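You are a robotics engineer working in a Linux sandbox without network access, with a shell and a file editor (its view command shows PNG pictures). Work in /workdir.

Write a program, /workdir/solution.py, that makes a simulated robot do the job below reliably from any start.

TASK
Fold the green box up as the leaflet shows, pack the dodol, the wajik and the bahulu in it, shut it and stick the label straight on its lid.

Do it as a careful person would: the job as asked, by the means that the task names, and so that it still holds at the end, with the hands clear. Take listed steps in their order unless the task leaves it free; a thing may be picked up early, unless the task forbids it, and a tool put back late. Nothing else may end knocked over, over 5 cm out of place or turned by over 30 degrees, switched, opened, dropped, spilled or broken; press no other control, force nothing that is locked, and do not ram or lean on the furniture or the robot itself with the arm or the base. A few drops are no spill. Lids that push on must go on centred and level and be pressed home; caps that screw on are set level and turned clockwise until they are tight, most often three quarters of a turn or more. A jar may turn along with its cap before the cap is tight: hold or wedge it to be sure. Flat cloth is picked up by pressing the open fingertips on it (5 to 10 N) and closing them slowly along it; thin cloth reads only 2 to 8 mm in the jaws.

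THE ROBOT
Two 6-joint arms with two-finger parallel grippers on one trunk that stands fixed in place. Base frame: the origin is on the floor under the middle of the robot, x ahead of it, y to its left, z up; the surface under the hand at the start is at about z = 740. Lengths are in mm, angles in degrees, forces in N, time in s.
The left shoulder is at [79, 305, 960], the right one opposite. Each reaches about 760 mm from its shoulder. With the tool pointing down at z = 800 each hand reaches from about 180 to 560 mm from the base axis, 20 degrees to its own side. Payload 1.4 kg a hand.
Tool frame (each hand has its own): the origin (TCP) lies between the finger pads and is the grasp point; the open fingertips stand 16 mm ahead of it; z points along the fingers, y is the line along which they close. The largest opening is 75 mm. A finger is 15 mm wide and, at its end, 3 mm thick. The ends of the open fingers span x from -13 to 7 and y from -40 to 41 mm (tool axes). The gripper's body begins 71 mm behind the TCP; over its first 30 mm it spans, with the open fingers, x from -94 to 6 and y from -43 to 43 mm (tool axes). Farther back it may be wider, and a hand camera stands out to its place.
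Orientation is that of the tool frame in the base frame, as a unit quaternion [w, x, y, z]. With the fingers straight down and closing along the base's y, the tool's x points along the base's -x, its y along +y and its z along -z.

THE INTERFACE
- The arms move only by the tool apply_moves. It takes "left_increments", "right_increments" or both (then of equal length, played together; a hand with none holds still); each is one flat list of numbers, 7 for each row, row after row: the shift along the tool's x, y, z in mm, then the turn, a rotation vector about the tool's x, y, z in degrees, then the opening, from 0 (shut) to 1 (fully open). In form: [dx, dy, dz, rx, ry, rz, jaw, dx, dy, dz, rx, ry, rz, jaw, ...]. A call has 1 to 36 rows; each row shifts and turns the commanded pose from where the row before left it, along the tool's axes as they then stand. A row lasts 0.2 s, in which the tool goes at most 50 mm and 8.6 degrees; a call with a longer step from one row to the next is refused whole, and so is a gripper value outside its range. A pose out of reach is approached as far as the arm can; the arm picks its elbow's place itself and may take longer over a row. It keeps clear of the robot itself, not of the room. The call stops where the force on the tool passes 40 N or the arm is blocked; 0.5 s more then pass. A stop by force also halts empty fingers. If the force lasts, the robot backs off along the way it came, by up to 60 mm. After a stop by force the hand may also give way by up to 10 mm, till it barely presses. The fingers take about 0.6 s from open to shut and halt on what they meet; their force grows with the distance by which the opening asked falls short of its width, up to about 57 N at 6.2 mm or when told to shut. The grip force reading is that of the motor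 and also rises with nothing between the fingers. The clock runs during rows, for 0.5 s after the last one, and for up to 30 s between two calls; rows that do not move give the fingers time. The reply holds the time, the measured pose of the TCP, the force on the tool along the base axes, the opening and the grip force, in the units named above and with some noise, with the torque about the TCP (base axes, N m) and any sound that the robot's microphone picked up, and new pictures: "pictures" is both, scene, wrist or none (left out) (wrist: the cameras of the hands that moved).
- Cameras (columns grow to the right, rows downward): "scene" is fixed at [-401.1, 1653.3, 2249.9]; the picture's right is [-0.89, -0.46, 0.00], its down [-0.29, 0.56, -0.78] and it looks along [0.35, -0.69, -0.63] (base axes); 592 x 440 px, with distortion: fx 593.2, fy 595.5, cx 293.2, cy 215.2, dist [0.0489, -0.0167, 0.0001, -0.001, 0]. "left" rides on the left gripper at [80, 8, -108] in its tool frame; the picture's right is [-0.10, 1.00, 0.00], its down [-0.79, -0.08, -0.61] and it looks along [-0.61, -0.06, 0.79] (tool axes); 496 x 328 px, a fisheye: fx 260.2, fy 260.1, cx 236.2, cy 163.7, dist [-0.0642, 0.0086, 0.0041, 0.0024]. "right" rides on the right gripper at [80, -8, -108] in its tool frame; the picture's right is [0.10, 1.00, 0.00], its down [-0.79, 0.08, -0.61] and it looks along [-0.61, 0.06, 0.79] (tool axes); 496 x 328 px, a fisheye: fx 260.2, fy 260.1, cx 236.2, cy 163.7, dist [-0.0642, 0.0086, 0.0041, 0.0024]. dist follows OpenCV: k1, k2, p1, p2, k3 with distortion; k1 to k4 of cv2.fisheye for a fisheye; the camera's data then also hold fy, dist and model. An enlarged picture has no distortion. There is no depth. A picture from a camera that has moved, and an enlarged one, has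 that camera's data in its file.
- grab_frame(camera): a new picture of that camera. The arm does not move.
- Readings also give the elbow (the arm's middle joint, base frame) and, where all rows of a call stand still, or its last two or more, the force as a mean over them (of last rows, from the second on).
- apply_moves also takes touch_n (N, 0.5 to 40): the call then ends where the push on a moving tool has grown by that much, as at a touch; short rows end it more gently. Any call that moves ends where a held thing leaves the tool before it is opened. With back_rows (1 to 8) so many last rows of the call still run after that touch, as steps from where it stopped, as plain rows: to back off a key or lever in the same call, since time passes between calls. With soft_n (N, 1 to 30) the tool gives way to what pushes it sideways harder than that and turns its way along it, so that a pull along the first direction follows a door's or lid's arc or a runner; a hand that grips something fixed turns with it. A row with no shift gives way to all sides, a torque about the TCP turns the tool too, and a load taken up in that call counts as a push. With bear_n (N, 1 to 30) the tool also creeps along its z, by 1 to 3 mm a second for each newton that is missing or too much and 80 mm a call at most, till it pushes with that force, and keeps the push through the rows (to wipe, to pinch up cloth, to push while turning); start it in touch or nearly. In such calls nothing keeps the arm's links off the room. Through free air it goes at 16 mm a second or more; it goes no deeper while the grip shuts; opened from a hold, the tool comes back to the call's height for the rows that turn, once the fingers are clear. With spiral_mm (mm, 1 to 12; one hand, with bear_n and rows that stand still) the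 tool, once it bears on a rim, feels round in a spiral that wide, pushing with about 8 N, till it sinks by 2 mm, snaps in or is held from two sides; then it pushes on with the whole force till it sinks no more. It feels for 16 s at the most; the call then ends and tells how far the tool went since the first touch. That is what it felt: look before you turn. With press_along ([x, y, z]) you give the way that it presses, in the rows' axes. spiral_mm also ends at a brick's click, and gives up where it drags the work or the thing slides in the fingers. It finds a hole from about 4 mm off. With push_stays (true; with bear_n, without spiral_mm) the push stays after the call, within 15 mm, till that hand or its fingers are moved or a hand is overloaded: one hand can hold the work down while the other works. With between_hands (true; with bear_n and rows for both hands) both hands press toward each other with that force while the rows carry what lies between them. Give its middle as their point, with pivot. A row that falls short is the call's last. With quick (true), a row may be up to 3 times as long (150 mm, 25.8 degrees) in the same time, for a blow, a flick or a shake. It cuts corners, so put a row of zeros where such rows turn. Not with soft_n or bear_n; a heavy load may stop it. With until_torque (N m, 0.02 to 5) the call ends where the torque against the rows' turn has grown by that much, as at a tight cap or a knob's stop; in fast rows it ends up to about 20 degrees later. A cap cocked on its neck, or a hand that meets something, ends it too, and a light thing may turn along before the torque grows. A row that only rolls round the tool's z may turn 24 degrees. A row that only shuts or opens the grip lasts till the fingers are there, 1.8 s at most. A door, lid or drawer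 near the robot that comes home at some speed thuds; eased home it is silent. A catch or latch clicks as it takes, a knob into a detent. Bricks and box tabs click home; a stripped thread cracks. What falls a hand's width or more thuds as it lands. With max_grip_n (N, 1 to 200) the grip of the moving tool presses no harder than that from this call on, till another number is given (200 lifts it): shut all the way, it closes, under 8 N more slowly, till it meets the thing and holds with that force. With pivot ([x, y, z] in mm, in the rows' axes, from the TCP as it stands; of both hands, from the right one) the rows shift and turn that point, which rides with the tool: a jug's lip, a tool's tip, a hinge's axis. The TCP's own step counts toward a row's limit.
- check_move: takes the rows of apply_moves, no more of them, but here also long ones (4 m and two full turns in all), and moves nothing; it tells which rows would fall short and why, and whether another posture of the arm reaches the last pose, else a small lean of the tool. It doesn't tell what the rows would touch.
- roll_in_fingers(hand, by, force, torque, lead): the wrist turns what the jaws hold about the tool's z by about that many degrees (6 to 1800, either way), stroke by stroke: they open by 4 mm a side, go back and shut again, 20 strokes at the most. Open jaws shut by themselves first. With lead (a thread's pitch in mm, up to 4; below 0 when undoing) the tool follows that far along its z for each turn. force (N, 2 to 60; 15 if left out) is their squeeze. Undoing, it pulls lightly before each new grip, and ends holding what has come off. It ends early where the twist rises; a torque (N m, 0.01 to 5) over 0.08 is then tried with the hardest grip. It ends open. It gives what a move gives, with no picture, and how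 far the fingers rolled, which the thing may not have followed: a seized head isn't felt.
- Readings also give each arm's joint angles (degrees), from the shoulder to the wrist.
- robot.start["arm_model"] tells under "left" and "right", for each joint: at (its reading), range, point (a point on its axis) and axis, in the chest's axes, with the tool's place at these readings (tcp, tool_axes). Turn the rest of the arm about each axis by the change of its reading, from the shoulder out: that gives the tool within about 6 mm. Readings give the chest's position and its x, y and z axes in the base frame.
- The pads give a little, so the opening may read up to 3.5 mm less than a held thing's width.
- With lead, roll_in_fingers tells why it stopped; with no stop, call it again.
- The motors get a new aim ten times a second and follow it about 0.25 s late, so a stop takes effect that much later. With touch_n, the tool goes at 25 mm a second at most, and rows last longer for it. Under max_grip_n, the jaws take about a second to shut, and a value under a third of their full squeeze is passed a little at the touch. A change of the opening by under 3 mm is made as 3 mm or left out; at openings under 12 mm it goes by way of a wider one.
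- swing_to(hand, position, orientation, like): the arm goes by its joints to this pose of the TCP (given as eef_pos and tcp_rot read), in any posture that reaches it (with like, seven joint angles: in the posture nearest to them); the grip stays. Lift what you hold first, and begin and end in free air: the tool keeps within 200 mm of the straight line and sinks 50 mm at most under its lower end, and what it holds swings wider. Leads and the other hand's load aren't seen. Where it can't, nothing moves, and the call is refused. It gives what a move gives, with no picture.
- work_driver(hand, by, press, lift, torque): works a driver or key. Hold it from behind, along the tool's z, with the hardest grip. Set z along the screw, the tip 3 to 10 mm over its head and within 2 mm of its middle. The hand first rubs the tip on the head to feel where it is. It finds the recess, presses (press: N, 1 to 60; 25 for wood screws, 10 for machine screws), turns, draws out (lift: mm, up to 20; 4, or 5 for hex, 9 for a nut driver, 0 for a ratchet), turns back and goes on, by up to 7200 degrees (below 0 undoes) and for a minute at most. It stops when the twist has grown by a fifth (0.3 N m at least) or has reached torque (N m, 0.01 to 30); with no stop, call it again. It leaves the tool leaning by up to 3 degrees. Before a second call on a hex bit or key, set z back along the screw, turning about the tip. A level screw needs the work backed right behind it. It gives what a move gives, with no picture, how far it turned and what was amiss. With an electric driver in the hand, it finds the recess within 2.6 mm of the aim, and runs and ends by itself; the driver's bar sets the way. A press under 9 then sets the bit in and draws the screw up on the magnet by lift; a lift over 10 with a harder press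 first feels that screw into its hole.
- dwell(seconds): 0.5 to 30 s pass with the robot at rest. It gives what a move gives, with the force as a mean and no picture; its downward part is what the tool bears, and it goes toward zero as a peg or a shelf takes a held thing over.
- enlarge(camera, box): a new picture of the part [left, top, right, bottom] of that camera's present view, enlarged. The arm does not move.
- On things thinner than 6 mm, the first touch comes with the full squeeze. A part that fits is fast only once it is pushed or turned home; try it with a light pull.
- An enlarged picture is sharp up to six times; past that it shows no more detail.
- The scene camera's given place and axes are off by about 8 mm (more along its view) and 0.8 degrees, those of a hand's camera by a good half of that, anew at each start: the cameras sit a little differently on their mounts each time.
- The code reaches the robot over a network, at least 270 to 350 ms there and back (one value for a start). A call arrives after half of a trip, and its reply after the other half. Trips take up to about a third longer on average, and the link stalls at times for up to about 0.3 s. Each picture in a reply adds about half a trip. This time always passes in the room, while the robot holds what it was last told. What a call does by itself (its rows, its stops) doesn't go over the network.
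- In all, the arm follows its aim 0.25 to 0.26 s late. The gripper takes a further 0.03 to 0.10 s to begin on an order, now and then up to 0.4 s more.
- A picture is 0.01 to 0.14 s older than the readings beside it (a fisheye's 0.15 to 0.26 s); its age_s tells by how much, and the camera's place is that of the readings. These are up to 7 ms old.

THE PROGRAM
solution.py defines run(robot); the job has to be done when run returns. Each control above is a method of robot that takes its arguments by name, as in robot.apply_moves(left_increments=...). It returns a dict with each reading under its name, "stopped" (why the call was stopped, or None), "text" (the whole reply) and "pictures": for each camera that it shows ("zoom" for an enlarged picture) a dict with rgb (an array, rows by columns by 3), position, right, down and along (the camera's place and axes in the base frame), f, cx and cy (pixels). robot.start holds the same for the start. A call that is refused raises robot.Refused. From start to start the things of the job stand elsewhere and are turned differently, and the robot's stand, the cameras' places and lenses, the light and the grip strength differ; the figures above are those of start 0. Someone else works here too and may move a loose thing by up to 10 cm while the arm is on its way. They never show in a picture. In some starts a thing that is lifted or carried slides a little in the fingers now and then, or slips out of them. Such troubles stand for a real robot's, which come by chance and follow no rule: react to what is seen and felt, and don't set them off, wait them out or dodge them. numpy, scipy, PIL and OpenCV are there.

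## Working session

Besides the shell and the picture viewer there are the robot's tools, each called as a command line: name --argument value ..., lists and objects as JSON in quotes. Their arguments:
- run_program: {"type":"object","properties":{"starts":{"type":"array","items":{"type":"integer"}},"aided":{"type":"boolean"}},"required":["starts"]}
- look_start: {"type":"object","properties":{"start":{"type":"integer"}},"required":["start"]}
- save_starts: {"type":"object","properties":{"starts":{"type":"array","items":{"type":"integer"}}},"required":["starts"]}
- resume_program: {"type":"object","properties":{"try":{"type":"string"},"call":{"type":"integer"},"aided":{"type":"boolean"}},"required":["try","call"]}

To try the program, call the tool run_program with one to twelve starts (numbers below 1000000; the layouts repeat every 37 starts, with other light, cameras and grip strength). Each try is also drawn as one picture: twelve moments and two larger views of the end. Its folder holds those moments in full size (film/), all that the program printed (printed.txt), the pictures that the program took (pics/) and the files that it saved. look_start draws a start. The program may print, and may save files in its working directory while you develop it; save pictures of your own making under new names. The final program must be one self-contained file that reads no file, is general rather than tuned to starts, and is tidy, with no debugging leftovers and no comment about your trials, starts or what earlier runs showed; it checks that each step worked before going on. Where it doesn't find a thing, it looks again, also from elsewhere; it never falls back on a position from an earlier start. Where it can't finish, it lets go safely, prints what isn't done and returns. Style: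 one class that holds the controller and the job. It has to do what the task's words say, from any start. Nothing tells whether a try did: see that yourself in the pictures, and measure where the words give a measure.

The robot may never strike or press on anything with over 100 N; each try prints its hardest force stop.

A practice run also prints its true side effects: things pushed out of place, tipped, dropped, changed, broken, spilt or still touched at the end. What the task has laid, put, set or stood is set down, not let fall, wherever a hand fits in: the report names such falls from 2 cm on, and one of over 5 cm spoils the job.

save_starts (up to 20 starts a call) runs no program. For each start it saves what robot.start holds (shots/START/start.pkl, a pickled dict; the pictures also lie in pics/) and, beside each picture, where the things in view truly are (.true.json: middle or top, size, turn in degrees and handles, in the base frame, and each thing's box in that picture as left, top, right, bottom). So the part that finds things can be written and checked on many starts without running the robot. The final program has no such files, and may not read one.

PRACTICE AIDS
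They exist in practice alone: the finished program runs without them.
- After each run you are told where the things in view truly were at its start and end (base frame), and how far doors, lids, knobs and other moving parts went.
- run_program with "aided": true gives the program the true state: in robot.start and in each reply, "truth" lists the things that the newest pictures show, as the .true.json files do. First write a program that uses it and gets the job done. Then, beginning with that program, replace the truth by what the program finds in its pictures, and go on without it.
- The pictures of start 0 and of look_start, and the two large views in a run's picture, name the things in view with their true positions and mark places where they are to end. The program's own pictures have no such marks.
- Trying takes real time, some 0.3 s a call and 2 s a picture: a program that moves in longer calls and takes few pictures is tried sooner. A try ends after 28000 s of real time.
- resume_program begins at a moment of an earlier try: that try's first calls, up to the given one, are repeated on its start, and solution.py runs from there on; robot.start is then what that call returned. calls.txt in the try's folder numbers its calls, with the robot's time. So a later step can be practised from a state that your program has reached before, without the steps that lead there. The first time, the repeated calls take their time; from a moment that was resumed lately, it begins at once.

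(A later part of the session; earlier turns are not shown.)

```bash
cd /workdir; cat src/30_plan.py; cat ex/x2.py
```

```text
    # ---------------------------------------------------------------- choosing how to do a step

    def step(self, title, run, costs, touch=(), held=False, **phases):
        """A step in the box frame. Its waypoints hold one pose for each of its variants."""
        last = dict(force=np.zeros(3), at=np.zeros(3), angles={})
        for way in sum(phases.values(), []):
            way.update({k: v for k, v in last.items() if way.get(k) is None})
            last = {k: way[k] for k in ("goal", "jaw", "force", "at", "angles")}
        ways = sum(phases.values(), [])
        ways = ways[:1] + [b for a, b in zip(ways, ways[1:]) if b["goal"] is not a["goal"] or b["jaw"] != a["jaw"]]
        s = SimpleNamespace(title=title, run=run, phases=phases, touch=touch, held=held, holders=None, variety=2 + 4 * held,
                            after={}, disturbs=(), mishaps=(), needs=(), spots=None, hold=HOLD, held_from=0,
                            goals=np.stack([way["goal"] for way in ways], 1),
                            slabs=[self.slabs(way["angles"]) for way in ways],
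                            jaws=np.tile([float(way["jaw"]) for way in ways], (len(costs), 1)),
                            forces=np.array([way["force"] for way in ways], float),
                            at=np.stack([np.broadcast_to(way["at"], (len(costs), 3)) for way in ways], 1))
        s.gaps = {h: np.min([self.gap(self.hand_balls(h, s.goals[:, k], s.jaws[:, k]), slabs, touch)
                             for k, slabs in enumerate(s.slabs)], 0) for h in HANDS}
        s.costs = {h: costs - np.minimum(s.gaps[h], 8) for h in HANDS}
        return s

    def holders(self, step):
        """The ways in which fingertips, shut or spread, can press the box to the table while a step is done."""
        if step.holders is None:
            spots = step.spots or [(x, y, 2 * HALF_CARD) for x in (-152, -120, -80, -45, -15, 15, 45, 80, 120, 152) for y in (-38, -14, 14, 38)]
            grips = [(0, tilt, jaw) for tilt in (0, 14, -14, 27, -27) for jaw in (45, 70)] + [(0, 0, 0)]
            grips += [(tilt * sin(way), tilt * cos(way), 0) for tilt in (14, 27, 39) for way in range(0, 360, 45)]
            spot, roll, grip = choices(range(len(spots)), range(0, 360, 30), range(len(grips)))
            places, tilts, jaws = np.array(spots)[spot], np.array(grips)[grip] * (1, 1, 0), np.array(grips)[grip, 2]
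            at = np.c_[-6.3 * np.sign(tilts[:, 1].round()), 2.7 * np.sign(tilts[:, 0].round()), 0 * jaws]
            goals, on_top = placed(spin(Z, roll) @ spin(Y, 180) @ spin(tilts, -1.0), places, at), places[:, 2] > WALL
            span = abs(goals[:, :2, 1]) * jaws[:, None] / 2
            left, right = (86 if any(h + " outer" in slabs for slabs in step.slabs) else 155 for h in HANDS)
            good = ((places[:, :2] - span > (-left, -47)) & (places[:, :2] + span < (right, 47))).all(1)
            gaps = np.where(jaws == 0 if step.spots else good, 99.0, 0)
            slabs = {(name, slab[0].round().tobytes()): slab for s in step.slabs[::2] for name, slab in s.items()}
            for key in list(slabs)[::-1]:
                k = np.flatnonzero(gaps > 2)
                balls = self.hand_balls("left", shift(Z * 12 * on_top[k, None]) @ goals[k], jaws[k])
                gaps[k] = np.minimum(gaps[k], self.gap(balls, {key: slabs[key]}))
            good = gaps > 2
            costs = norm(tilts) / 5 * (1 + 2 * on_top) + 4 * on_top + abs(places[:, 1]) / 14 - np.minimum(gaps, 8)
            step.holders = SimpleNamespace(
                variety=8, touch=(), goals=np.stack([shift(0, 0, 40) @ goals, goals], 1)[good],
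                slabs=[step.slabs[0], slabs], jaws=np.c_[jaws, jaws][good], forces=np.array([0 * Z, -step.hold * Z]),
                at=np.stack([at, at], 1)[good], gaps=dict.fromkeys(HANDS, gaps[good]), costs=dict.fromkeys(HANDS, costs[good]))
        return step.holders

    def variants(self, step, h, place, margin, count, bias=None):
        """Some of the variants of a step that a hand can do with the box at a place, the best first."""
        index = np.flatnonzero(step.gaps[h] > 0)
        for keys in ([0], [len(step.forces) // 2, -1], slice(None)):
            if not len(index):
                return []
            q, spare = self.motor_angles(h, place @ step.goals[index][:, keys])
            good = (spare.min(1) > 2 + margin / 2) & (abs(np.diff(q, axis=1)).max((1, 2), initial=0) < 200)
            index, q, spare = index[good], q[good], spare[good].min(1)
        costs = step.costs[h][index] - np.minimum(spare, 10)
        ranks = costs + self.random.uniform(0, step.variety, len(costs))
        if bias is not None:
            ranks += bias[index]
        order, found = np.argsort(ranks), []
        for part in np.split(order, range(count, len(order), count))[:4]:
            if len(found) >= count / 2 or not len(part):
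                break
            push = self.torques(self.arms[h], q[part], step.forces @ place[:3, :3].T, step.at[index[part]])
            body = self.body(h, q[part], step.jaws[index[part]], push)
            room = self.room(body, step.touch).min(1)
            arm = carry(inv(place), body[:, :, 1, len(self.hand):])
            for k, slabs in enumerate(step.slabs):
                for frame, low, high in slabs.values():
                    room = np.minimum(room, box_distance(carry(inv(frame), arm[:, k]), low, high).min(1) - 42)
            found += [SimpleNamespace(step=step, hand=h, index=index[v], body=body[i], holder=None,
                                      cost=costs[v] - min(room[i], 15)) for i, v in enumerate(part) if room[i] > margin]
        return sorted(found, key=lambda job: job.cost)

    def arrange(self, step, place, margin=0):
        """The best way to do a step with the box at a place, or None. One of the steps that it needs must be possible too."""
        jobs = []
        for h in HANDS:
            found = self.variants(step, h, place, margin, 12)[:12]
            if found and step.held:
                spots = self.holders(step).goals[:, 1]
                twists = np.array([abs(np.cross(step.goals[job.index, :, :3, 3] - spots[:, None, :3, 3], step.forces)[..., 2]).max(1)
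                                   for job in found])
                twists = np.maximum(twists - 4 * step.holders.jaws[:, 0], 0)
                twists = twists / 25 + 199 * (twists > TWIST)
                middle = np.mean([job.body[:, 1, len(self.fingers):len(self.hand)] for job in found], (0, 1, 2))
                away = np.minimum(norm(carry(place @ spots, (-30, 0, -130)) - middle), 260)
                holders = [holder for bias in (twists.min(0) - away / 8, -away / 4)
                           for holder in self.variants(step.holders, OTHER[h], place, margin, 24, bias)[:24]]
                if not holders:
                    continue
                bodies = np.array([holder.body[1] for holder in holders])[:, None]
                for job, twist in zip(found, twists):
                    gaps = self.apart(job.body[step.held_from::3], bodies).min(1)
                    costs = (np.array([holder.cost + twist[holder.index] for holder in holders])
                             - np.minimum(gaps, 15) + 199 * (gaps < margin))
                    job.holder, job.cost = holders[costs.argmin()], job.cost + costs.min()
                found = [job for job in found if job.cost < 110 and self.apart(job.body[step.held_from:, None], job.holder.body[:2]).min() > margin]
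            jobs += found
        if jobs and step.needs and not any(self.arrange(later, place, margin + 3) for later in step.needs):
            return None
        return min(jobs, key=lambda job: job.cost, default=None)

    def prospects(self, step, places):
        """For many places of the box, the reach that the arms have to spare for a step at best."""
        best = np.full(len(places), -99.0)
        for h in HANDS:
            index = self.random.permutation(np.flatnonzero(step.gaps[h] > 0))[:30]
            k, v = choices(range(len(places)), index)
            spare, count = np.full(len(k), 99.0), len(step.forces)
            for key in (count * 2 // 3, 0, count // 2, count - 1):
                if len(k):
                    goals = places[k] @ step.goals[v, key]
                    trunk = box_distance(carry(goals, self.hand[-8:, :3]), *PLATE).min(-1) - 45
                    spare = np.min([spare, self.motor_angles(h, goals)[1], trunk], 0)
                    k, v, spare = k[spare > 4], v[spare > 4], spare[spare > 4]
            np.maximum.at(best, k, spare)
        return np.minimum(best, np.max([self.prospects(later, places) for later in step.needs], 0)) if step.needs else best

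    # ---------------------------------------------------------------- doing a step

    def approach(self, job):
        job.place, job.slip, job.holding = self.box, np.eye(4), False
        self.reach(job.hand, self.box @ job.step.goals[job.index, 0], job.step.jaws[job.index, 0], job.body)

    def begin(self, job):
        """Brings a hand to its step, with a last look at the box from where it is done."""
        h, planned, angles = job.hand, self.box, dict(self.angles)
        self.approach(job)
        view = self.shoot(h)
        fit = self.look(h, view=view)
        job.place = self.eye(view) @ inv(fit.eye) if fit else self.box
        if (norm(carry(job.place, self.edges.points) - carry(planned, self.edges.points)).max() > 25
                or any(abs(self.angles[name] - angles[name]) > 10 for name in job.step.after)):
            raise Snag("the box is not as it was")
        self.touched = True

    def hold(self, job):
        """Presses the box to the table with the other hand, which may pinch a panel for that."""
        holder = job.holder
        holder.above, goal = self.box @ holder.step.goals[holder.index, :2]
        self.travel(holder.hand, holder.above, holder.step.jaws[holder.index, 0])
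        ways = ([goal, to(rows=2), to(jaw=0, rows=4)] if holder.step.touch else
                [shift(0, 0, 7) @ goal, to(goal, force=-3 * Z, at=holder.step.at[holder.index, 1], rows=2)])
        self.move({holder.hand: ways + [to(force=-job.step.hold * Z, rows=2)]}, 15, max_grip_n=200)
        job.holding = True

    def play(self, job, phase, **options):
        """Does one phase of a step. The holder pushes back, and a pinching hand keeps the box from turning about it."""
        ways = [dict(way, goal=job.place @ way["goal"][job.index] @ job.slip, force=job.place[:3, :3] @ way["force"],
                     at=np.broadcast_to(way["at"], (len(way["goal"]), 3))[job.index]) for way in job.step.phases[phase]]
        plans = {job.hand: ways}
        if job.holding:
            spot = self.arms[job.holder.hand].goal[:3, 3]
            for way in ways if "pinch" in job.step.phases else ():
                way["twist"] = 0.75 * np.cross(spot - way["goal"][:3, 3], way["force"])[2]
            plans[job.holder.hand] = [to(force=-job.step.hold * Z - row[1][:3] * (0.5, 0.5, 0))
                                      for row in self.expand(job.hand, ways, 14)]
        self.move(plans, 14, **options)

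    def bend(self, job):
        """Plays the phases that bend creases, holding where told, and lets go."""
        for phase, seconds in job.step.holds.items():
            self.play(job, phase)
            if seconds:
                self.settle(job.hand, within=2.5)
                self.wait(seconds)
        self.play(job, "leave")
        self.end(job)

    def end(self, job):
        if job.holding:
            holder = job.holder
            self.move({holder.hand: [to(force=0 * Z, rows=2), to(jaw=holder.step.jaws[holder.index, 0], rows=2), holder.above]}, 20)

    def recover(self, snag):
        """Lets go after a step that went wrong and draws both hands back."""
        print("trying again:", snag)
        for h in HANDS:
            with suppress(Snag):
                if not self.arms[h].load:
                    self.move({h: to(force=0 * Z, jaw=max(self.width(h), 30), rows=3)}, max_grip_n=200)
                    self.resync(h)
        for h in sorted(HANDS, key=lambda h: -self.arms[h].goal[2, 3]):
            a, other = self.arms[h], self.stance(OTHER[h])
            if a.load or (self.gap(self.stance(h)[1], self.box_slabs()) > 25 and a.goal[2, 3] > TABLE + 50):
                continue
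            aside = unit((a.goal - self.arms[OTHER[h]].goal)[:3, 3] * (1, 1, 0))
            ways = np.array([a.goal @ shift(0, 0, -50), shift(0, 0, 45) @ a.goal @ shift(0, 0, -30), shift(0, 0, 60) @ a.goal,
                             shift(aside * 25 + Z * 55) @ a.goal])
            q, spare = self.motor_angles(h, ways)
            body = self.body(h, q, a.jaw)
            spare = np.min([spare, self.apart(body, other), self.room(body), 0 * spare], 0)
            with suppress(Snag):
                self.move({h: ways[spare.argmax()]}, 12)
        self.touched = True

    # ---------------------------------------------------------------- moving the box

    def box_room(self, places):
        """What the box has to spare from each thing about it and from the table's edge, at these places."""
        poses = np.array(list(self.folded().values()))[self.edges.panel]
        points = (poses[:, :3, :3] @ self.edges.points[..., None])[..., 0] + poses[:, :3, 3]
        points = points[np.unique((points / 24).round(), axis=0, return_index=True)[1]]
        points = points[norm(np.maximum(abs(points[:, :2] - (0, 40)) - (70, 60), 0)) > 0].astype(np.float32)
        gaps = [box_distance(carry((inv(frame) @ places).astype(np.float32), points), *np.float32([low, high])).min(-1) - 12
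                for frame, low, high in (*self.obstacles.values(), (np.eye(4), *PLATE))]
        floor = carry(places, np.c_[self.panels["floor"].outline, np.zeros(4)])
        weight = carry(places, points.mean(0))[..., 0]
        return np.stack([*gaps, floor[..., 0].min(-1) - self.table_edge - 5, weight - self.table_edge - 80], -1)

    def slide_map(self):
        """A grid of places for the box, how far it has to slide to each, and each one's predecessor on the way."""
        middle = np.array([0, 50 * cos(min(self.angles["back"], 90)), 0])
        x, y, yaw = *carry(self.box, middle)[:2], heading(self.box)
        axes = (x + 20 * np.arange(-((x - 200) // 20), 1 + max(540 - x, 0) // 20),
                y + 20 * np.arange(-(max(y + 180, 0) // 20), 1 + max(180 - y, 0) // 20), yaw + 8.0 * np.arange(-16, 17))
        grid = np.stack(choices(*axes), -1)
        places, start = planar(*grid.T) @ shift(-middle), norm(grid - (x, y, yaw)).argmin()
        room = np.vstack([self.box_room(part) for part in np.array_split(places, 12)])
        free = np.flatnonzero((room >= np.minimum(room[start] - 2, 0)).all(1))
        room = room[free].min(1)
        i, j = cKDTree(grid[free] / (20, 20, 8)).query_pairs(1.8, output_type="ndarray").T
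        lengths = norm((grid[free[i]] - grid[free[j]]) * (1, 1, 2)) * (1 + np.clip(12 - room[i], 0, 30) / 12)
        far, before = dijkstra(coo_matrix((lengths, (i, j)), (len(free),) * 2), False, np.searchsorted(free, start), True)
        return places[free], far + 3 * np.clip(15 - room, 0, 30), before

    def slide_job(self, grips, way):
        """The best of some grips with which a hand can take the box along a way, or along most of it."""
        jobs = []
        for job in grips:
            h, grip = job.hand, job.step.goals[job.index, -2]
            q, spare = self.motor_angles(h, np.stack([way, shift(0, 0, 55) @ way]) @ grip)
            body = self.body(h, q[0], 40)
            jumps = abs(np.diff(q[0], axis=0, prepend=q[0, :1])).max(1)
            count = np.cumprod((spare.min(0) > 3) & (jumps < 100) & (self.room(body) > 0)).sum()
            if count > 1:
                jobs.append(SimpleNamespace(**{**vars(job), "body": np.concatenate([job.body, body[:count]]), "way": way[:count]}))
                if count == len(way):
                    break
        return max(jobs, key=lambda job: len(job.way), default=None)

    def shift_for(self, steps):
        """A job that slides the box to where some of these steps can be done, or toward such a place."""
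        grips = sorted((job for step in self.handles() for h in HANDS for job in self.variants(step, h, self.box, 0, 30)),
                       key=lambda job: job.cost)
        if not grips:
            return None
        places, far, before = self.slide_map()
        some = np.flatnonzero(np.isfinite(far) & (before >= 0))
        some = some[np.argsort(self.random.exponential(1, len(some)) * (far[some] + 100) ** 2)[:260]]
        if not len(some):
            return None
        spare = np.array([self.prospects(step, places[some]) for step in steps])
        aims = np.array([next(iter(step.after), step.title) for step in steps])
        worth = sum(np.where(spare[aims == aim].max(0) > 4, 120 + 4 * np.minimum(spare[aims == aim].max(0), 20), 0) for aim in set(aims))
        jobs, tries = [], 0
        for k in np.argsort(far[some] - worth):
            hopeful = [step for step, margin in zip(steps, spare[:, k]) if margin > 4]
            tries += len(hopeful)
            if any(self.arrange(step, places[some[k]], 5) for step in hopeful):
                path = [some[k]]
                while before[path[0]] >= 0:
                    path.insert(0, before[path[0]])
                job = self.slide_job(grips, places[path])
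                if job and len(job.way) == len(path):
                    return job
                jobs += [(len(path) - 1.3 * len(job.way), job)] if job else []
            if len(jobs) > 5 or tries > 150:
                break
        return min(jobs, key=lambda pair: pair[0])[1] if jobs else None

    def slide(self, job):
        self.begin(job)
        self.pinch(job)
        grip = job.step.phases["pinch"][-1]["goal"][job.index] @ job.slip
        self.move({job.hand: [to(place @ grip, force=-1.5 * Z) for place in job.way[1:]] + [to(rows=2)]}, 16)
        job.place = job.way[-1]
        self.box_places.append(np.r_[job.place[:2, 3], heading(job.place)])
        self.adjust()
        self.play(job, "leave")
import glob
def _begin(s, job):
    c = vars(s).setdefault('count', {}); key = job.step.title
    if key.split()[0] in ('roll', 'raise', 'shut', 'lift', 'bend', 'push'): c[key] = c.get(key, 0) + 1
    g = job.step.goals[job.index, 0]
    say(f"=== {job.step.title} by {job.hand} t={s.reply['t']} cost {job.cost:.0f} along {g[:3, 2] * 10} box {s.box_places[-1]}", 'to %s' % np.r_[job.way[-1, :2, 3], heading(job.way[-1])] if hasattr(job, 'way') else ''); Packer.begin(s, job)
def _play(s, job, phase, **o):
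    Packer.play(s, job, phase, **o); s.state(phase, job.hand, *([job.holder.hand] if job.holding else []))
    if re.search(SNAP, job.step.title + ':' + phase): zoom(s, s.where(job.hand)[:3, 3], job.step.title + ':' + phase)
def zoom(s, point, tag='', half=46):
    if SIM(s): return
    c = s.robot.start['pictures']['scene']; u, v = np.clip(project(c, carry(inv(camera_pose(c)), point)), 50, (540, 390))
    r = s.robot.enlarge(camera='scene', box=[int(u - half), int(v - half * .75), int(u + half), int(v + half * .75)])
    im = cv2.resize(r['pictures']['zoom']['rgb'][..., ::-1], (400, 300), interpolation=cv2.INTER_AREA); cv2.putText(im, f'{s.robot.n} {tag}', (4, 14), 0, .45, (0, 255, 255), 1); cv2.imwrite(f'z{s.robot.n:04d}.png', im)
Dev.begin, Dev.play = _begin, _play
SNAP = '^(roll|raise|lift|bend|peel|lay|shut|push).*:(over|down|squeeze|leave|on|pinch|off|tuck|home|lift)'
def _recover(s, e): say('SNAG', e); Packer.recover(s, e)
Dev.recover = _recover
def print(*a): pass
def SIM(p): return 'err' in vars(p.robot.r)
def _fit_mount(p, view):
    if not SIM(p): return Packer.fit_mount(p, view)
    h = view.hand; a = p.arms[h]
    a.mean[12:18] = a.learnt[12:18] = p.robot.r.err[h][12:18] + p.random.normal(0, 1, 6) * np.repeat((.08, .5), 3); a.weight[12:18, 12:18] = np.diag(np.repeat((.1, .6), 3) ** -2.)
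Dev.fit_mount = _fit_mount
def true_pose_of(p, name, z=TABLE):
    t = p.robot.truth[name]; return vars(p).get('offset', np.eye(4)) @ planar(*t['centre'][:2], t['yaw'], z)
def report_things(p):
    for name, (far, place) in [*p.things.items(), *((k, (0, p.box @ v)) for k, v in p.packed.items())]:
        key = {'feeder': 'label feeder'}.get(name, name)
        if key in p.robot.truth:
            d = inv(true_pose_of(p, key)) @ place; say(f'   thing {name} far {far:.0f} at {place[:2, 3]} {heading(place):.0f} off {d[:2, 3]} {wrap(2 * heading(d)) / 2:.1f}')
def start_up(p):
    p.get_bearings(); t = p.robot.truth['green box']; p.offset = p.box @ inv(planar(*t['centre'][:2], t['yaw']))
    say('edge', p.table_edge, 'offset', p.offset[:2, 3], heading(p.offset), 't', p.reply['t']); report_things(p)
def checkpoint(p, k):
    if SIM(p):
        v, p.views = p.views, []; log = p.robot.r.__dict__.pop('log', None)
        pickle.dump((p.__dict__ | dict(robot=None), p.robot.r, p.robot.n), open(f'ck{k}.pkl', 'wb')); p.views = v; p.robot.r.log = log
    else: pickle.dump((p.__dict__ | dict(robot=None, views=[]), p.robot.start, p.robot.truth, p.robot.n), open(f'ck{k}_call{p.robot.n}.pkl', 'wb')); p.dump()
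def true_place(s):
    M = true_pose_of(s, 'green box'); return np.r_[M[:2, 3], heading(M)]
def _inspect(s, h, after, *more):
    ok = Packer.inspect(s, h, after, *more); off = wrap(s.box_places[-1] - true_place(s))
    bad = {n: (round(s.angles[n]), round(s.now(n))) for n in list(s.panels)[1:] if 'top' not in n and abs(s.flap_angle(n) - s.now(n) - (s.now(n.replace('inner', 'top')) if 'inner' in n else 0)) > 9}
    if norm(off * (1, 1, 3)) > 12: bad['place'] = off
    if bad or not ok: say('   INSPECT', ok, bad)
    if bad: s.cheat(); s.unsure = dict.fromkeys(s.unsure, 2.); s.box_places.append(true_place(s)); s.adjust(); s.touched = True; s.look(h)
    return ok
Dev.inspect = _inspect
def _persist(s, lack, one_try, tries):
    def f():
        s.k = vars(s).get('k', 0) + 1; checkpoint(s, s.k); say(f'steps {s.k} {lack}')
        if s.reply['t'] > LIMIT or s.k > STEPS or max([0, *vars(s).get('count', {}).values()]) > REPEAT: raise Over
        try: return one_try()
        except (Snag, Over): raise
        except Exception: say(traceback.format_exc()); s.errors = vars(s).get('errors', 0) + 1; raise Snag('error') if s.errors < 3 else Over
    Packer.persist(s, lack, f, tries)
Dev.persist = _persist
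def stages(p):
    p.persist('fold', p.fold_tray, 75); say('TRAY DONE')
    for name in SWEETS: p.persist(name, lambda: p.pack(name), 12); report_things(p)
    p.persist('shut', p.shut_lid, 20); p.persist('label', p.stick_label, 5); say('ALL DONE')
def experiment(p, first=0):
    if not first: start_up(p); checkpoint(p, 0)
    try: stages(p)
    except (Over, Snag) as e: say('END', repr(e))
    p.state('end')
LIMIT, STEPS, REPEAT = 1500, 99, 2
```

```bash
cd /workdir; cat blk.py; python3 blk.py runs/027_start2 'push back' 'bw|l|tf' 2 | cut -c1-260
```

```text
import sys,re
# blk.py run 'title regex' 'keep regex' [max]
t=open(sys.argv[1]+'/out.txt').read(); n=0
for b in re.split(r'(?m)^(?==== )',t)[1:]:
    if not re.search(sys.argv[2],b.split('\n')[0]): continue
    n+=1
    if len(sys.argv)>4 and n>int(sys.argv[4]): break
    for l in b.split('\n'):
        if l.startswith(('steps','SNAG')) or not l.strip(): continue
        if 'look' in l and not ('NEW' in l or 'NONE' in l): continue
        if 'look' in l: l=re.sub(r' (lt|rt|li|ri)=\S+','',l); l=re.sub(r'hits.*place','',l)
        else: l=re.sub(r' (?!t=)([a-z]+)=[-0-9.]+',lambda m:m[0] if re.fullmatch(sys.argv[3],m[1]) else '',l)
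        l=re.sub(r'(?<=\d)\.\d?(?=[ \]])','',l) if '|' in l or 'look' in l or '===' in l else l
        print(' '.join(l.replace('the commanded pose is now the measured one','').replace('[ ','[').split())[:200])
=== push back by left t=386 cost -52 along [4 -4 -7] box [328 -177 -40]
[158] over t=406 | l tip[24 26 22] err[-6 10 -8] F[-3 4 2] w0 | r tip[154 -36 2] err[0 1 1 ] F[0 -0 14] w0 B303,-197,742,-26,0 bw=97.3
[163] leave t=432 | l tip[28 220 86] err[-2 -2 -7] F[-2 -1 -1] w0 | r tip[155 -37 2] err[0 1 0] F[1 0 18] w0 B300,-200,742,-25,0 l=1 tf=3.1
look left [166] NONE 1.2s
look left [168] NONE 1.2s
look right [171] NONE 1.1s
look left [174] [298 -204 -25] NEW back=52(52)~0 tuck=7(3)~2 lfe=-2(1)~1 1.2s
=== push back by left t=469 cost -52 along [3 -3 -9 ] box [298 -204 -25]
[179] over t=494 | l tip[32 25 38 ] err[1 11 7] F[-0 3 6] w0 | r tip[155 15 2] err[1 1 0] F[0 -1 16] w0 B301,-200,742,-25,0 bw=134 l=-4 tf=3.1
[184] leave t=521 | l tip[33 242 91] err[0 -0 -2] F[0 0 -0] w0 | r tip[155 15 2] err[1 1 0] F[0 -0 17] w0 B301,-201,742,-25,0 bw=136 l=2.1
look left [187] [300 -205 -25] NEW back=82(84)~1 lfe=-2(1)~1 0.2s
```

```bash
cd /workdir; cat src/01_const.py; cat src/10_arm.py
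```

```text
# The blank, lying flat. Each panel: its parent, the way in which it extends from its crease,
# the crease's distance from the middle along that way, and its outline from crease end to crease end.
HALF_CARD = 1.5
FLOOR_X, FLOOR_Y, WALL = 98.3, 54.1, 63.1
EAR = [(95, 57), (143, 58), (147, 62), (147, 100), (122, 114), (95, 115.2)]
MIDDLE_PANELS = {
    "front": ("floor", -Y, 54.1, [(-97, -54.1), (-97, -117.3), (-11, -117.3), (-7.5, -109.5), (0, -106.5),
                                  (7.5, -109.5), (11, -117.3), (97, -117.3), (97, -54.1)]),
    "back": ("floor", Y, 54.1, [(97, 54.1), (97, 117.2), (-97, 117.2), (-97, 54.1)]),
    "lid": ("back", Y, 117.2, [(88, 117.2), (88, 221.8), (-88, 221.8), (-88, 117.2)]),
    "tuck": ("lid", Y, 221.8, [(83.5, 221.8), (83.5, 262), (81, 271), (75, 277), (67, 280), (-67, 280),
                               (-75, 277), (-81, 271), (-83.5, 262), (-83.5, 221.8)]),
}
SIDE_PANELS = {
    "front ear": ("front", 95, [(x, -y) for x, y in EAR[::-1]]),
    "back ear": ("back", 95, EAR),
    "outer": ("floor", 98.3, [(98.3, -55.5), (161.3, -55.5), (161.3, 55.5), (98.3, 55.5)]),
    "top": ("outer", 161.3, [(161.3, -53.5), (168.1, -53.5), (168.1, 53.5), (161.3, 53.5)]),
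    "inner": ("top", 168.1, [(168.1, -51.5), (232, -49), (232, 49), (168.1, 51.5)]),
    "wing": ("lid", 87, [(87, 118), (100, 123), (115, 132), (130, 146), (143.5, 165), (143.5, 197), (87, 216.8)]),
}
SLOT = [(89, 17), (89, 39.5), (94, 39.5), (94, 17), (89, 17)]

# The sweets in the order of packing, with the hues of their wrappers (0 is red, 1 yellow), and the things' sizes.
SWEETS = {"dodol": (0.15, 0.55), "wajik": (0.55, 1.0), "bahulu": (-0.3, 0.15)}
SWEET, FEEDER, LABEL = np.array([46.0, 85, 18]), np.array([118.0, 120, 75]), np.array([60.0, 80])

# The left gripper's outline as its camera sees it when it is open, from the fingertips.
GRIPPER_OUTLINE = [
    [(6.5, -62, -75), (7.4, -61.1, -71.3), (7.4, -55.1, -56.6), (7.1, -47.6, -38), (6.7, -44.4, -28.9),
     (6, -40.2, -1.3), (6, -37.5, -1.3), (-7.3, -37.5, -1.6), (-37.1, -37.5, -44.1), (-48.4, -37.5, -60.8)],
    [(-36.4, 37.5, -47.6), (-8.8, 37.5, -3.4), (6, 37.5, -1.3), (6, 40.2, -1.3), (7.2, 44.4, -29.9),
     (7.6, 49.8, -44), (7.1, 59.8, -67), (6.4, 60.6, -80.6)],
    [(2.3, -17.9, -88.6), (2.3, -1, -88.6)],
    [(8.4, 3.1, -81.7), (8.5, 21, -81.7)],
]

# For each joint: how far its motor and its gear give (degrees per N m), and its dead band from friction.
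SOFTNESS = 1 / np.radians([80, 80, 80, 10, 10, 10])
GIVE = np.array([0.1, 0.03, 0.04, 0.25, 0.55, 0.4])
DEAD_BAND = np.array([0.22, 0.9, 0.62, 0.63, 0.48, 0.5])
# How far the fingertips may be told beyond what they press on before the robot takes the arm for blocked.
LONGEST_LAG = 98.0
# What is learnt about an arm: joint offsets, pose of its base, pose of its camera, give under load.
ARM_MEAN = np.r_[np.zeros(18), 0, 0, -0.1, 0.6, 0.9, 0]
ARM_SPREAD = np.r_[np.full(6, 3.0), 1, 1, 1, 15, 15, 8, 0.4, 0.4, 0.4, 4, 4, 6, 0.01, 0.2, 0.3, 0.5, 0.5, 0.5]
LOOK_NOISE = np.r_[np.full(3, 0.15), np.full(3, 0.7)]
PLATE = (np.array([-150, -600, 801]), np.array([151, 600, 864]))

# A crease: its stiffness (N mm per degree and mm of length), the share of a bend that stays, the bend
# that springs back whole, and the time in which that part sets too while the bend is held.
CREASE, SET_SHARE, YIELD, CREEP = 0.013, 0.6, 15.0, 10.0
# Flaps that are lifted off the table: their length, and where along the crease they can be taken.
FLAPS = {"front": (63.2, (-72, -45, 45, 72)), "tuck": (58.2, (-48, 0, 48)),
         **{f"{h} inner": (60.0, (0,)) for h in HANDS}, **{f"{h} wing": (56.5, (181 * SIDE[h],)) for h in HANDS}}
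HOLD, PINCH_HOLD, LEVER_PRESS, PINCH_PRESS, SWEET_GRIP, TWIST = 15.0, 7.0, 19.0, 3.8, 4.0, 450.0
FLAP_TIME, WALL_TIME = 14, 18
# Grips on a sweet: how far the hand leans along it, and how far from its middle it is taken.
GRIP_LEANS, GRIP_OFFSETS = (0, 14, -14, 24, -24, 31, -31, 42, -42, 55, -55), (0, 8, -8, 15, -15, 26, -26)
# How far from the label's middle the fingertips hold it and how far it follows them as they leave; the middle of the shut lid's top.
LABEL_GRIP, LABEL_DRAG, LID = 23.0, 3.0, np.array([0, 1.8, WALL + 2 * HALF_CARD])


class Snag(Exception):
    """A step that did not go as planned."""


def to(goal=None, **more):
    """A waypoint: goal (pose of the fingertips), force, at (where it acts), jaw, step, rows, angles (of the box)."""
    return dict(more, goal=goal)


def aimed(along, x):
    """The turn of a hand with its fingers along a way and its camera toward x."""
    along = unit(along)
    x = unit(x - along * dot(along, np.asarray(x, float))[..., None])
    return np.stack(np.broadcast_arrays(x, np.cross(along, x), along), -1)


def placed(turn, place, at=(0, 0, 0)):
    """The pose with this turn that puts the hand's point `at` on a place."""
    return pose(turn, place) @ shift(-np.asarray(at, float))


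def choices(*lists):
    """All the combinations of some values, as one array for each list."""
    return [v.ravel() for v in np.meshgrid(*(np.asarray(v) for v in lists), indexing="ij")]


def uprights(tilts=(14, 28)):
    """Turns of a hand that points more or less down, and their tilts."""
    tilt, way, roll = choices((0, *tilts), range(0, 360, 45), range(0, 360, 45))
    tilt, way, roll = (v[(tilt > 0) | (way == 0)] for v in (tilt, way, roll))
    return spin(np.c_[cos(way), sin(way), 0 * way], tilt) @ spin(Z, roll) @ spin(Y, 180), tilt


def block(place, size):
    return place, size * (-0.5, -0.5, 0), size * (0.5, 0.5, 1)


def box_distance(points, low, high):
    gap = np.maximum(low - points, points - high)
    return norm(np.maximum(gap, 0)) + np.minimum(gap.max(-1), 0)


class Packer:
    """The controller of the two arms, and the job."""

    def __init__(self, robot):
        self.robot = robot
        self.reply = robot.start
        self.arms = {h: self.read_arm(h) for h in HANDS}
        self.build_blank()
        self.build_gripper()
        self.angles = dict.fromkeys(self.panels, 0.0)
        self.unsure = dict.fromkeys(list(self.panels)[1:], 0.2)
        self.box_places = []
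        self.touched = True
        self.looks = []
        self.obstacles = {}
        self.things = {}
        self.packed = {}
        self.failures = {}
        self.table_edge = 0.0
        self.random = np.random.default_rng(0)
        for h in HANDS:
            self.resync(h)

    # ---------------------------------------------------------------- kinematics

    def read_arm(self, h):
        model = self.robot.start["arm_model"][h]
        used = [0, 1, 3, 4, 5, 6]
        chest = np.array(self.robot.start["chest position"]).round(-1)
        a = SimpleNamespace(at=np.array(model["at"])[used], range=np.array(model["range"])[used],
                            points=np.array(model["point"])[used] + chest,
                            axes=unit(np.array(model["axis"])[used]))
        a.tool = pose(Rotation.from_matrix(np.transpose(model["tool_axes"])).as_matrix(),
                      model["tcp"] + chest) @ shift(0, 0, TIP)
        a.cross = np.cross(np.eye(3), a.axes[:, None])
        a.wrist = a.points[5] + a.axes[5] * dot(a.points[4] - a.points[5], a.axes[5])
        a.ahead = np.cross(a.axes[1], Z) * np.sign(dot(np.cross(a.axes[1], Z), a.points[1] - a.points[0]))
        a.mount = inv(self.read_pose(h)) @ camera_pose(self.robot.start["pictures"][h])
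        a.learnt, a.mean, a.weight = ARM_MEAN.copy(), ARM_MEAN.copy(), np.diag(ARM_SPREAD ** -2.0)
        a.jaw, a.load, a.white = self.reply[h + "_grip_width"], 0, None
        return a

    def read_pose(self, h):
        w, x, y, z = self.reply[h + "_tcp_rot"]
        return pose(Rotation.from_quat([x, y, z, w]).as_matrix(), self.reply[h + "_eef_pos"]) @ shift(0, 0, TIP)

    @staticmethod
    def chain(a, q):
        """Fingertip poses, joint points and joint axes for rows of joint angles."""
        turn, place = np.broadcast_to(np.eye(3), q.shape[:-1] + (3, 3)), np.zeros(3)
        s, c = sin(q - a.at)[..., None, None], cos(q - a.at)[..., None, None]
        points, axes = [], []
        for i, k in enumerate(a.cross):
            axes.append(turn @ a.axes[i])
            points.append(turn @ a.points[i] + place)
            turn = turn @ (np.eye(3) + s[..., i, :, :] * k + (1 - c[..., i, :, :]) * (k @ k))
            place = points[-1] - turn @ a.points[i]
        return pose(turn, place) @ a.tool, np.stack(points, -2), np.stack(axes, -2)

    def solve(self, a, goal):
        """Joint angles for fingertip poses, and how many degrees they stay within the arm's reach."""
        def signed(u, v, axis):
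            return np.degrees(np.arctan2(dot(np.cross(u, v), axis), dot(u, v) - dot(u, axis) * dot(v, axis)))

        def flat(v, ahead=a.ahead):
            return dot(v, ahead) + 1j * v[..., 2]

        wrist = goal[..., :3, :3] @ carry(inv(a.tool), a.wrist) + goal[..., :3, 3]
        ahead = unit((wrist - a.points[0]) * (1, 1, 0))
        roll = goal[..., :3, :3] @ (a.tool[:3, :3].T @ a.axes[5])
        pitch = np.angle(flat(roll, ahead) / flat(a.axes[5]))
        upper, fore = flat(a.points[2] - a.points[1]), flat(a.points[3] - a.points[2])
        reach = (flat(wrist - a.points[0], ahead) - flat(a.points[1] - a.points[0])
                 - flat(a.wrist - a.points[3]) * np.exp(1j * pitch))
        inner = (abs(reach) ** 2 - abs(upper) ** 2 - abs(fore) ** 2) / (2 * abs(upper * fore))
        elbow = -np.arccos(np.clip(inner, -1, 1)) - np.angle(fore / upper)
        shoulder = np.angle(reach / (upper + fore * np.exp(1j * elbow)))
        sense = a.axes[1:4] @ np.cross(a.ahead, Z)
        q = np.zeros(goal.shape[:-2] + (6,)) + a.at
        q[..., 0] += signed(a.ahead, ahead, a.axes[0])
        q[..., 1:4] += np.degrees(np.stack([shoulder, elbow, pitch - shoulder - elbow], -1)) * np.sign(sense)
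        q[..., 3] = wrap(q[..., 3])
        axes = self.chain(a, q)[2]
        q[..., 4] += signed(axes[..., 5, :], roll, axes[..., 4, :])
        tool, _, axes = self.chain(a, q)
        q[..., 5] = wrap(q[..., 5] + signed(tool[..., :3, 0], goal[..., :3, 0], axes[..., 5, :]))
        spare = np.minimum(q - a.range[:, 0], a.range[:, 1] - q).min(-1)
        return q, np.minimum(np.minimum(spare, 162 - q[..., 2]), (0.89 - inner) * 150)

    def torques(self, a, q, force=None, at=None):
        """Joint torques (N m): of the arm's own weight, or of a force at a point of the hand."""
        tool, points, axes = self.chain(a, q)
        if force is not None:
            point = (tool[..., :3, :3] @ at[..., None])[..., 0] + tool[..., :3, 3]
            return dot(np.cross(point[..., None, :] - points, force[..., None, :]), axes) / 1000
        masses = ((1.2, points[..., 1:3, :].mean(-2), 1), (1.0, points[..., 2:4, :].mean(-2), 2),
                  (0.4, points[..., 4, :], 3), (1.0, carry(tool, (-40, 0, -126)), 5))
        return sum(dot(np.cross(centre[..., None, :] - points, -9.81 * mass * Z), axes) * (np.arange(6) <= link)
                   for mass, centre, link in masses) / 1000

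    @staticmethod
    def base(a, learnt):
        return shift(a.points[0]) @ motion(learnt[6:12]) @ shift(-a.points[0])

    def true_pose(self, a, q, learnt):
        """Where the fingertips truly are when the motors of the unloaded arm read q."""
        return self.base(a, learnt) @ self.chain(a, q + learnt[:6] + learnt[18:] * self.torques(a, q))[0]

    def motor_angles(self, h, goal):
        """The readings at which the fingertips truly are at these poses, and the reach to spare."""
        a = self.arms[h]
        true, spare = self.solve(a, inv(self.base(a, a.learnt)) @ goal)
        q = true - a.learnt[:6]
        q = q - a.learnt[18:] * self.torques(a, q)
        return q, np.minimum(spare, np.minimum(q - a.range[:, 0], a.range[:, 1] - q).min(-1))

    def joints(self, h):
        """The joint angles as read, less what the arm gives under the force that it exerts."""
        a = self.arms[h]
        return self.solve(a, self.read_pose(h))[0] - GIVE * a.push

    def where(self, h):
        """The true pose of the fingertips now."""
        return self.true_pose(self.arms[h], self.joints(h), self.arms[h].learnt)

    def width(self, h):
        return self.reply[h + "_grip_width"]

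    # ---------------------------------------------------------------- moving

    def resync(self, h):
        """Takes the hand's present pose for what it was last told."""
        a = self.arms[h]
        a.effort, a.push, a.sense = np.zeros(7), np.zeros(6), np.zeros(6)
        a.told, a.q, a.goal = self.read_pose(h), self.joints(h), self.where(h)

    def expand(self, h, ways, step):
        """Rows (pose, effort, jaw) that lead the hand through the waypoints. An effort is force, at and twist."""
        a = self.arms[h]
        goal, effort, jaw, rows = a.goal, a.effort, a.jaw, []
        for way in ways if isinstance(ways, list) else [ways]:
            way = way if isinstance(way, dict) else to(way)
            end = goal if way["goal"] is None else way["goal"]
            end_effort = np.r_[way.get("force", effort[:3]), way.get("at", effort[3:6]),
                               way.get("twist", 0 if "force" in way else effort[6])]
            turn, line = six(inv(goal) @ end)[:3], end[:3, 3] - goal[:3, 3]
            if abs(way.get("jaw", jaw) - jaw) >= 3 or way.get("jaw") in (0, OPEN):
                jaw = way["jaw"]
            landing = -line[2] / 6 * (end[2, 3] - abs(end[2, 1]) * jaw / 2 < TABLE + 12)
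            n = max(way.get("rows", 1), int(np.ceil(max(norm(line) / way.get("step", step), norm(turn) / 7.5, landing) - 1e-6)))
            for t in np.arange(1, n + 1) / n:
                rows.append((pose(goal[:3, :3] @ spin(turn, t), goal[:3, 3] + line * t), effort + (end_effort - effort) * t, jaw))
            goal, effort = end, end_effort
        return rows

    def move(self, plans, step=30, **options):
        """Leads one hand or both through their waypoints, allowing for friction and for the soft joints."""
        plans = {h: self.expand(h, ways, step) for h, ways in plans.items()}
        solved = {}
        for h, rows in plans.items():
            a = self.arms[h]
            goals, efforts, _ = map(np.array, zip(*rows))
            q, spare = self.motor_angles(h, goals)
            if spare.min() < -1.5:
                raise Snag(f"the {h} hand can't reach there")
            tips, _, axes = self.chain(a, q)
            pushes = self.torques(a, q, efforts[:, :3], efforts[:, 3:6]) + axes[..., 2] * efforts[:, 6:] / 1000
            lag = norm((self.chain(a, q + pushes * (SOFTNESS + GIVE))[0] - tips)[:, :3, 3])
            solved[h] = q, pushes * LONGEST_LAG / np.maximum(lag, LONGEST_LAG)[:, None]
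        orders = {}
        for h, (q, pushes) in solved.items():
            a, orders[h] = self.arms[h], []
            for angles, a.push, (a.goal, a.effort, a.jaw) in zip(q, pushes, plans[h]):
                a.q, a.sense = angles, np.clip(a.sense + (angles - a.q) / 0.25, -1, 1)
                orders[h].append(self.order(a))
        self.send(orders, **options)

    @staticmethod
    def order(a):
        """The joint angles and the opening that an arm has to be told."""
        return a.q + DEAD_BAND * a.sense + a.push * (SOFTNESS + GIVE), 0 if a.load else a.jaw

    def settle(self, *hands, times=2, within=1.0):
        """Nudges the joints that friction has left off their aim."""
        for _ in range(times):
            orders = {}
            for h in hands:
                a = self.arms[h]
                if norm(a.goal[:3, 3] - self.where(h)[:3, 3]) < within:
                    continue
                off = a.q - self.joints(h)
                further = np.where(off * a.sense > 0, a.sense + off / DEAD_BAND, np.sign(off))
                a.sense = np.where(abs(off) > (0.08, 0.08, 0.08, 0.2, 0.2, 0.3), further, a.sense)
                orders[h] = [self.order(a)]
            if orders:
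                self.send(orders)

    def send(self, orders, **options):
        """Plays rows of joint angles and openings. A flap that shifts in the fingers halts a call, which is then taken up again."""
        count, aims, done = max(map(len, orders.values())), {}, 0
        for h, order in orders.items():
            a, (q, jaws) = self.arms[h], zip(*order, *order[-1:] * (count - len(order)))
            aims[h] = self.chain(a, np.clip(q, a.range[:, 0] + 0.4, a.range[:, 1] - 0.4))[0], jaws
        while done < count:
            rows, reached = {h: [] for h in aims}, []
            while done < count:
                steps = {h: six(shift(0, 0, TIP) @ inv(self.arms[h].told) @ aims[h][0][done] @ shift(0, 0, -TIP)) for h in aims}
                n = 1 + int(max(max(norm(step[:3]) / 8.5, norm(step[3:]) / 49) for step in steps.values()))
                if len(reached) + n > 36:
                    break
                for h, (poses, jaws) in aims.items():
                    parts = motion(steps[h] * np.arange(n + 1)[:, None] / n)
                    rows[h] += [[*d[3:], *d[:3], min(jaws[done] / OPEN, 1)] for d in six(inv(parts[:-1]) @ parts[1:])]
                    self.arms[h].told = poses[done]
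                reached, done = reached + [done] * n, done + 1
            self.reply = self.robot.apply_moves(**{h + "_increments": np.ravel(r).tolist() for h, r in rows.items()}, **options)
            fault = self.reply["stopped"] or next((k + str(v) for k, v in self.reply.items() if "out of reach" in k), "")
            row = re.search(r"row (\d+).*held thing left", fault)
            if row and not any(self.arms[h].load for h in aims):
                done = min(reached[min(int(row[1]), len(reached) - 1)], count - 1)
                for h in aims:
                    self.arms[h].told = self.read_pose(h)
            elif fault:
                for h in aims:
                    self.resync(h)
                raise Snag("the arm stopped: " + fault)

    def await_jaws(self, h):
        """Gives closing fingers the time to meet what is between them."""
        for _ in range(5):
            before = self.width(h)
            self.reply = self.robot.apply_moves(**{h + "_increments": [0] * 7})
            if before - self.width(h) < 0.5:
                return

    def wait(self, seconds):
        self.reply = self.robot.dwell(seconds=seconds)
```

```bash
cd /workdir; for n in 3 9 13 15 21; do echo "#$n"; python3 blk.py runs/027_start$n 'push back' 'bw|l' 9 | grep -E '===|over|leave' | sed -e 's/err\[[^]]*\]//g' -e 's/ w0//g' | cut -c1-170; done
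```

```text
#3
=== push back by left t=704 cost -34 along [4 -4 -7] box [427 -94 -26]
[277] over t=730 | l tip[-1 21 18]  F[-1 2 2] | r tip[-155 32 2]  F[-2 -0 23] B410,-111,742,-39,0 bw=94.8
[282] leave t=756 | l tip[-0 215 88]  F[1 -0 -0] | r tip[-155 32 1]  F[-1 -1 21] B405,-115,742,-40,0 bw=58 l=0.6
=== push back by left t=836 cost -49 along [4 -4 -7] box [445 -126 -25]
[313] over t=861 | l tip[34 30 19 ]  F[0 3 1] | r tip[-154 7 1]  F[-2 -0 20] B441,-135,742,-31,0 bw=94.0
[318] leave t=887 | l tip[28 207 85 ]  F[-2 -0 -0] | r tip[-154 7 1]  F[-2 0 20] B431,-146,742,-36,0 bw=58.9
=== push back by left t=890 cost -54 along [3 -3 -9 ] box [425 -155 -37]
[327] over t=915 | l tip[-62 31 25]  F[-2 7 6] | r tip[-155 8 2 ]  F[-1 -1 22 ] B432,-146,741,-36,0 bw=136.8
[332] leave t=942 | l tip[-66 262 86]  F[-1 -1 -0] | r tip[-154 7 2]  F[-1 -1 22] B425,-156,742,-40,0 bw=81.3
#9
=== push back by right t=372 cost -52 along [-4 -4 -7] box [314 -40 -131]
[149] over t=395 | r tip[-33 35 23]  F[0 2 6 ] | l tip[-156 -15 5]  F[-1 -1 20] B306,-33,741,-130,0 bw=133 l=1.2
[154] leave t=421 | r tip[-28 213 87]  F[1 -2 -0] | l tip[-156 -15 6]  F[0 -1 20] B293,-23,742,-135,0 bw=78 l=0.8
=== push back by right t=479 cost -55 along [-0 -4 -9 ] box [300 -29 -137]
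[178] over t=503 | r tip[-3 48 10]  F[1 5 4] | l tip[-156 -15 5]  F[0 -2 19] B287,-16,742,-138,0 bw=92 l=3.4
[183] leave t=528 | r tip[-1 161 85]  F[0 -0 -0] | l tip[-154 -16 5]  F[-0 -0 20] B267,7,742,-149,0 bw=78 l=0.9
=== push back by right t=552 cost -50 along [-3 -3 -9 ] box [272 -0 -151]
[200] over t=577 | r tip[-37 53 26]  F[3 13 11] | l tip[-156 -23 8]  F[-0 -3 23] B267,7,742,-149,0 bw=92 l=18.0
#13
=== push back by right t=344 cost -47 along [-4 -4 -7] box [374 -2 -130]
[133] over t=366 | r tip[43 17 16]  F[-0 1 1] | l tip[-157 -36 1]  F[2 -0 18] B346,15,742,-143,0 bw=88 l=0.9
[138] leave t=392 | r tip[32 204 87]  F[1 -2 0] | l tip[-157 -36 1]  F[-0 0 20] B342,19,742,-145,0 l=1.0
=== push back by right t=437 cost -47 along [-4 -4 -7] box [365 -4 -132]
[158] over t=461 | r tip[42 18 18 ]  F[0 1 1] | l tip[-158 -38 1]  F[-0 -0 19] B337,11,742,-145,0 bw=88 l=0.8
[163] leave t=488 | r tip[32 229 88]  F[2 -2 0 ] | l tip[-158 -38 1]  F[1 -1 19] B331,16,742,-147,0 bw=55 l=1.0
=== push back by right t=496 cost -52 along [-3 -3 -9 ] box [330 19 -146]
[174] over t=516 | r tip[-27 28 28]  F[2 5 8] | l tip[-159 -16 1]  F[0 -1 21 ] B331,16,741,-147,0 bw=137 l=1.5
[179] leave t=543 | r tip[-31 223 88 ]  F[-0 0 0 ] | l tip[-159 -16 1]  F[-0 -0 21] B329,19,742,-149,0 bw=83 l=1.4
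#15
=== push back by right t=365 cost -45 along [-3 -3 -9 ] box [397 133 -148]
[158] over t=391 | r tip[16 15 15]  F[5 3 2] | l tip[-161 -48 2]  F[-0 -1 21 ] B376,159,750,-164,9 bw=91 l=1.4
[163] leave t=417 | r tip[ 4 231 89]  F[-0 0 -1 ] | l tip[-161 -48 3]  F[-1 -1 22] B375,160,742,-165,0 l=1.1
=== push back by right t=493 cost -50 along [-0 -2 -9] box [449 156 -172]
[193] over t=517 | r tip[65 25 34]  F[0 4 4] | l tip[146 3 -0]  F[9 1 32] B462,147,742,-174,0 bw=137 l=1.5
[198] leave t=544 | r tip[64 271 92]  F[0 0 -1] | l tip[146 3 -1 ]  F[8 0 31] B463,148,742,-174,0 bw=86 l=1.3
=== push back by right t=672 cost -54 along [0 -6 -7] box [445 139 110 ]
[240] over t=696 | r tip[22 25 28]  F[-5 9 6] | l tip[152 -19 0]  F[-1 -1 19] B496,138,742,124,0 bw=92 l=21.0
[245] leave t=721 | r tip[30 142 88]  F[0 -0 -0] | l tip[152 -21 1]  F[0 -0 22] B504,143,742,126,0 bw=88 l=9.5
#21
=== push back by right t=464 cost -53 along [-4 -4 -7] box [322 -6 -140]
[183] over t=481 | r tip[-59 26 30]  F[3 4 8] | l tip[-159 -37 3]  F[-0 0 21] B315,-3,742,-140,0 bw=136 l=1.3
[188] leave t=507 | r tip[-62 213 89 ]  F[1 -1 -0] | l tip[-160 -37 3]  F[-0 0 20] B315,-2,742,-140,0 bw=84 l=1.3
=== push back by right t=570 cost -62 along [-0 -4 -9 ] box [319 -3 -141]
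[214] over t=593 | r tip[-28 45 19]  F[2 7 3] | l tip[-126 -16 5]  F[0 -4 21 ] w44 B305,9,741,-145,0 bw=92 l=1.2
[219] leave t=618 | r tip[-31 140 89]  F[0 0 -0] | l tip[-127 -19 5]  F[1 -5 20] w44 B296,26,741,-151,0 bw=84 l=0.9
```

```bash
cd /workdir; for n in 2 9 15 21; do echo "#$n"; python3 blk.py runs/027_start$n 'push.*ear' 'bw|l|lbe|rbe|low|row|llw|rlw' 9 | grep -E '===|over|leave|STOP' | sed -e 's/ w0//g' | cut -c1-210; done
```

```text
#2
=== push left back ear by left t=554 cost -62 along [5 -6 -5] box [358 -164 -50]
[200] over t=581 | l tip[-93 35 19] err[-19 9 -15] F[-10 1 3] | r tip[126 -14 2] err[6 -0 -0] F[1 -1 15] w44 B360,-175,744,-43,2 lbe=54 llw=-25 low=-5 rbe=-1 row=1.6
[205] leave t=598 | l tip[-168 48 73] err[1 0 1] F[0 -0 -0] | r tip[128 -14 2] err[8 -0 -0] F[2 -1 17] w44 B361,-178,742,-42,0 lbe=30 llw=-11 rbe=-1.2
=== push left back ear by left t=603 cost -52 along [6 -0 -7] box [366 -209 -39]
=== push left back ear by left t=629 cost -66 along [6 -4 -6] box [374 -219 -46]
[221] over t=658 | l tip[-79 21 27] err[-2 0 -5] F[-3 -0 0] | r tip[109 -24 3] err[-10 -4 1] F[-1 -0 18] w45 B379,-212,742,-46,0 bw=78 lbe=121 rbe=-1.2
[226] leave t=674 | l tip[-173 29 72] err[-4 1 -6] F[1 -0 -1] | r tip[109 -24 3] err[-10 -3 2 ] F[-0 0 19 ] w45 B379,-212,742,-46,0 lbe=68 llw=-7 rbe=-1.2
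#9
=== push left back ear by left t=424 cost -57 along [5 5 -6] box [298 -32 -138 ]
[162] over t=453 | l tip[-77 25 31] err[-2 -0 -5] F[-2 1 -0] | r tip[81 18 2] err[1 4 -0] F[-0 0 26 ] w44 B294,-23,741,-135,0 bw=73 lbe=122 llw=-1 rbe=-1.3
[167] leave t=469 | l tip[-162 -7 78] err[-2 -0 0] F[0 0 -1] | r tip[81 19 1] err[1 5 -1] F[0 0 27] w44 B294,-23,741,-135,0 bw=72 lbe=73 rbe=-1.3
#15
=== push right back ear by right t=546 cost -54 along [-4 -5 -7] box [460 156 -172]
[208] over t=581 | r tip[78 21 28] err[1 2 -4 ] F[2 2 1] | l tip[-83 -27 1] err[-3 -7 0 ] F[-0 1 20] w45 B465,148,741,-173,0 bw=82 rbe=123.3
[213] leave t=597 | r tip[160 40 77] err[0 0 -3] F[0 -0 -0] | l tip[-83 -26 1] err[-3 -6 0] F[-1 0 22] w45 B465,148,741,-173,0 lbe=-9 rbe=73.7
#21
=== push left back ear by left t=510 cost -50 along [3 3 -8] box [322 -7 -140]
[196] over t=540 | l tip[-80 18 22] err[-3 -0 -8] F[-2 1 -0] | r tip[55 -10 1] err[5 1 1] F[4 2 30] w44 B314,-2,741,-140,0 bw=79 lbe=122 llw=0 rbe=-4.0
[201] leave t=556 | l tip[-146 2 81] err[-0 0 -6] F[1 0 -0] | r tip[55 -9 1] err[6 1 1 ] F[4 1 31] w44 B315,-2,741,-140,0 bw=76 lbe=74 llw=0 rbe=-4.0
=== push left front ear by left t=653 cost -70 along [-3 3 -8] box [395 -11 -152]
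=== push left front ear by left t=674 cost -70 along [-3 3 -8] box [395 -11 -152]
=== push left front ear by left t=691 cost -70 along [-1 1 -9] box [396 -10 -152]
```

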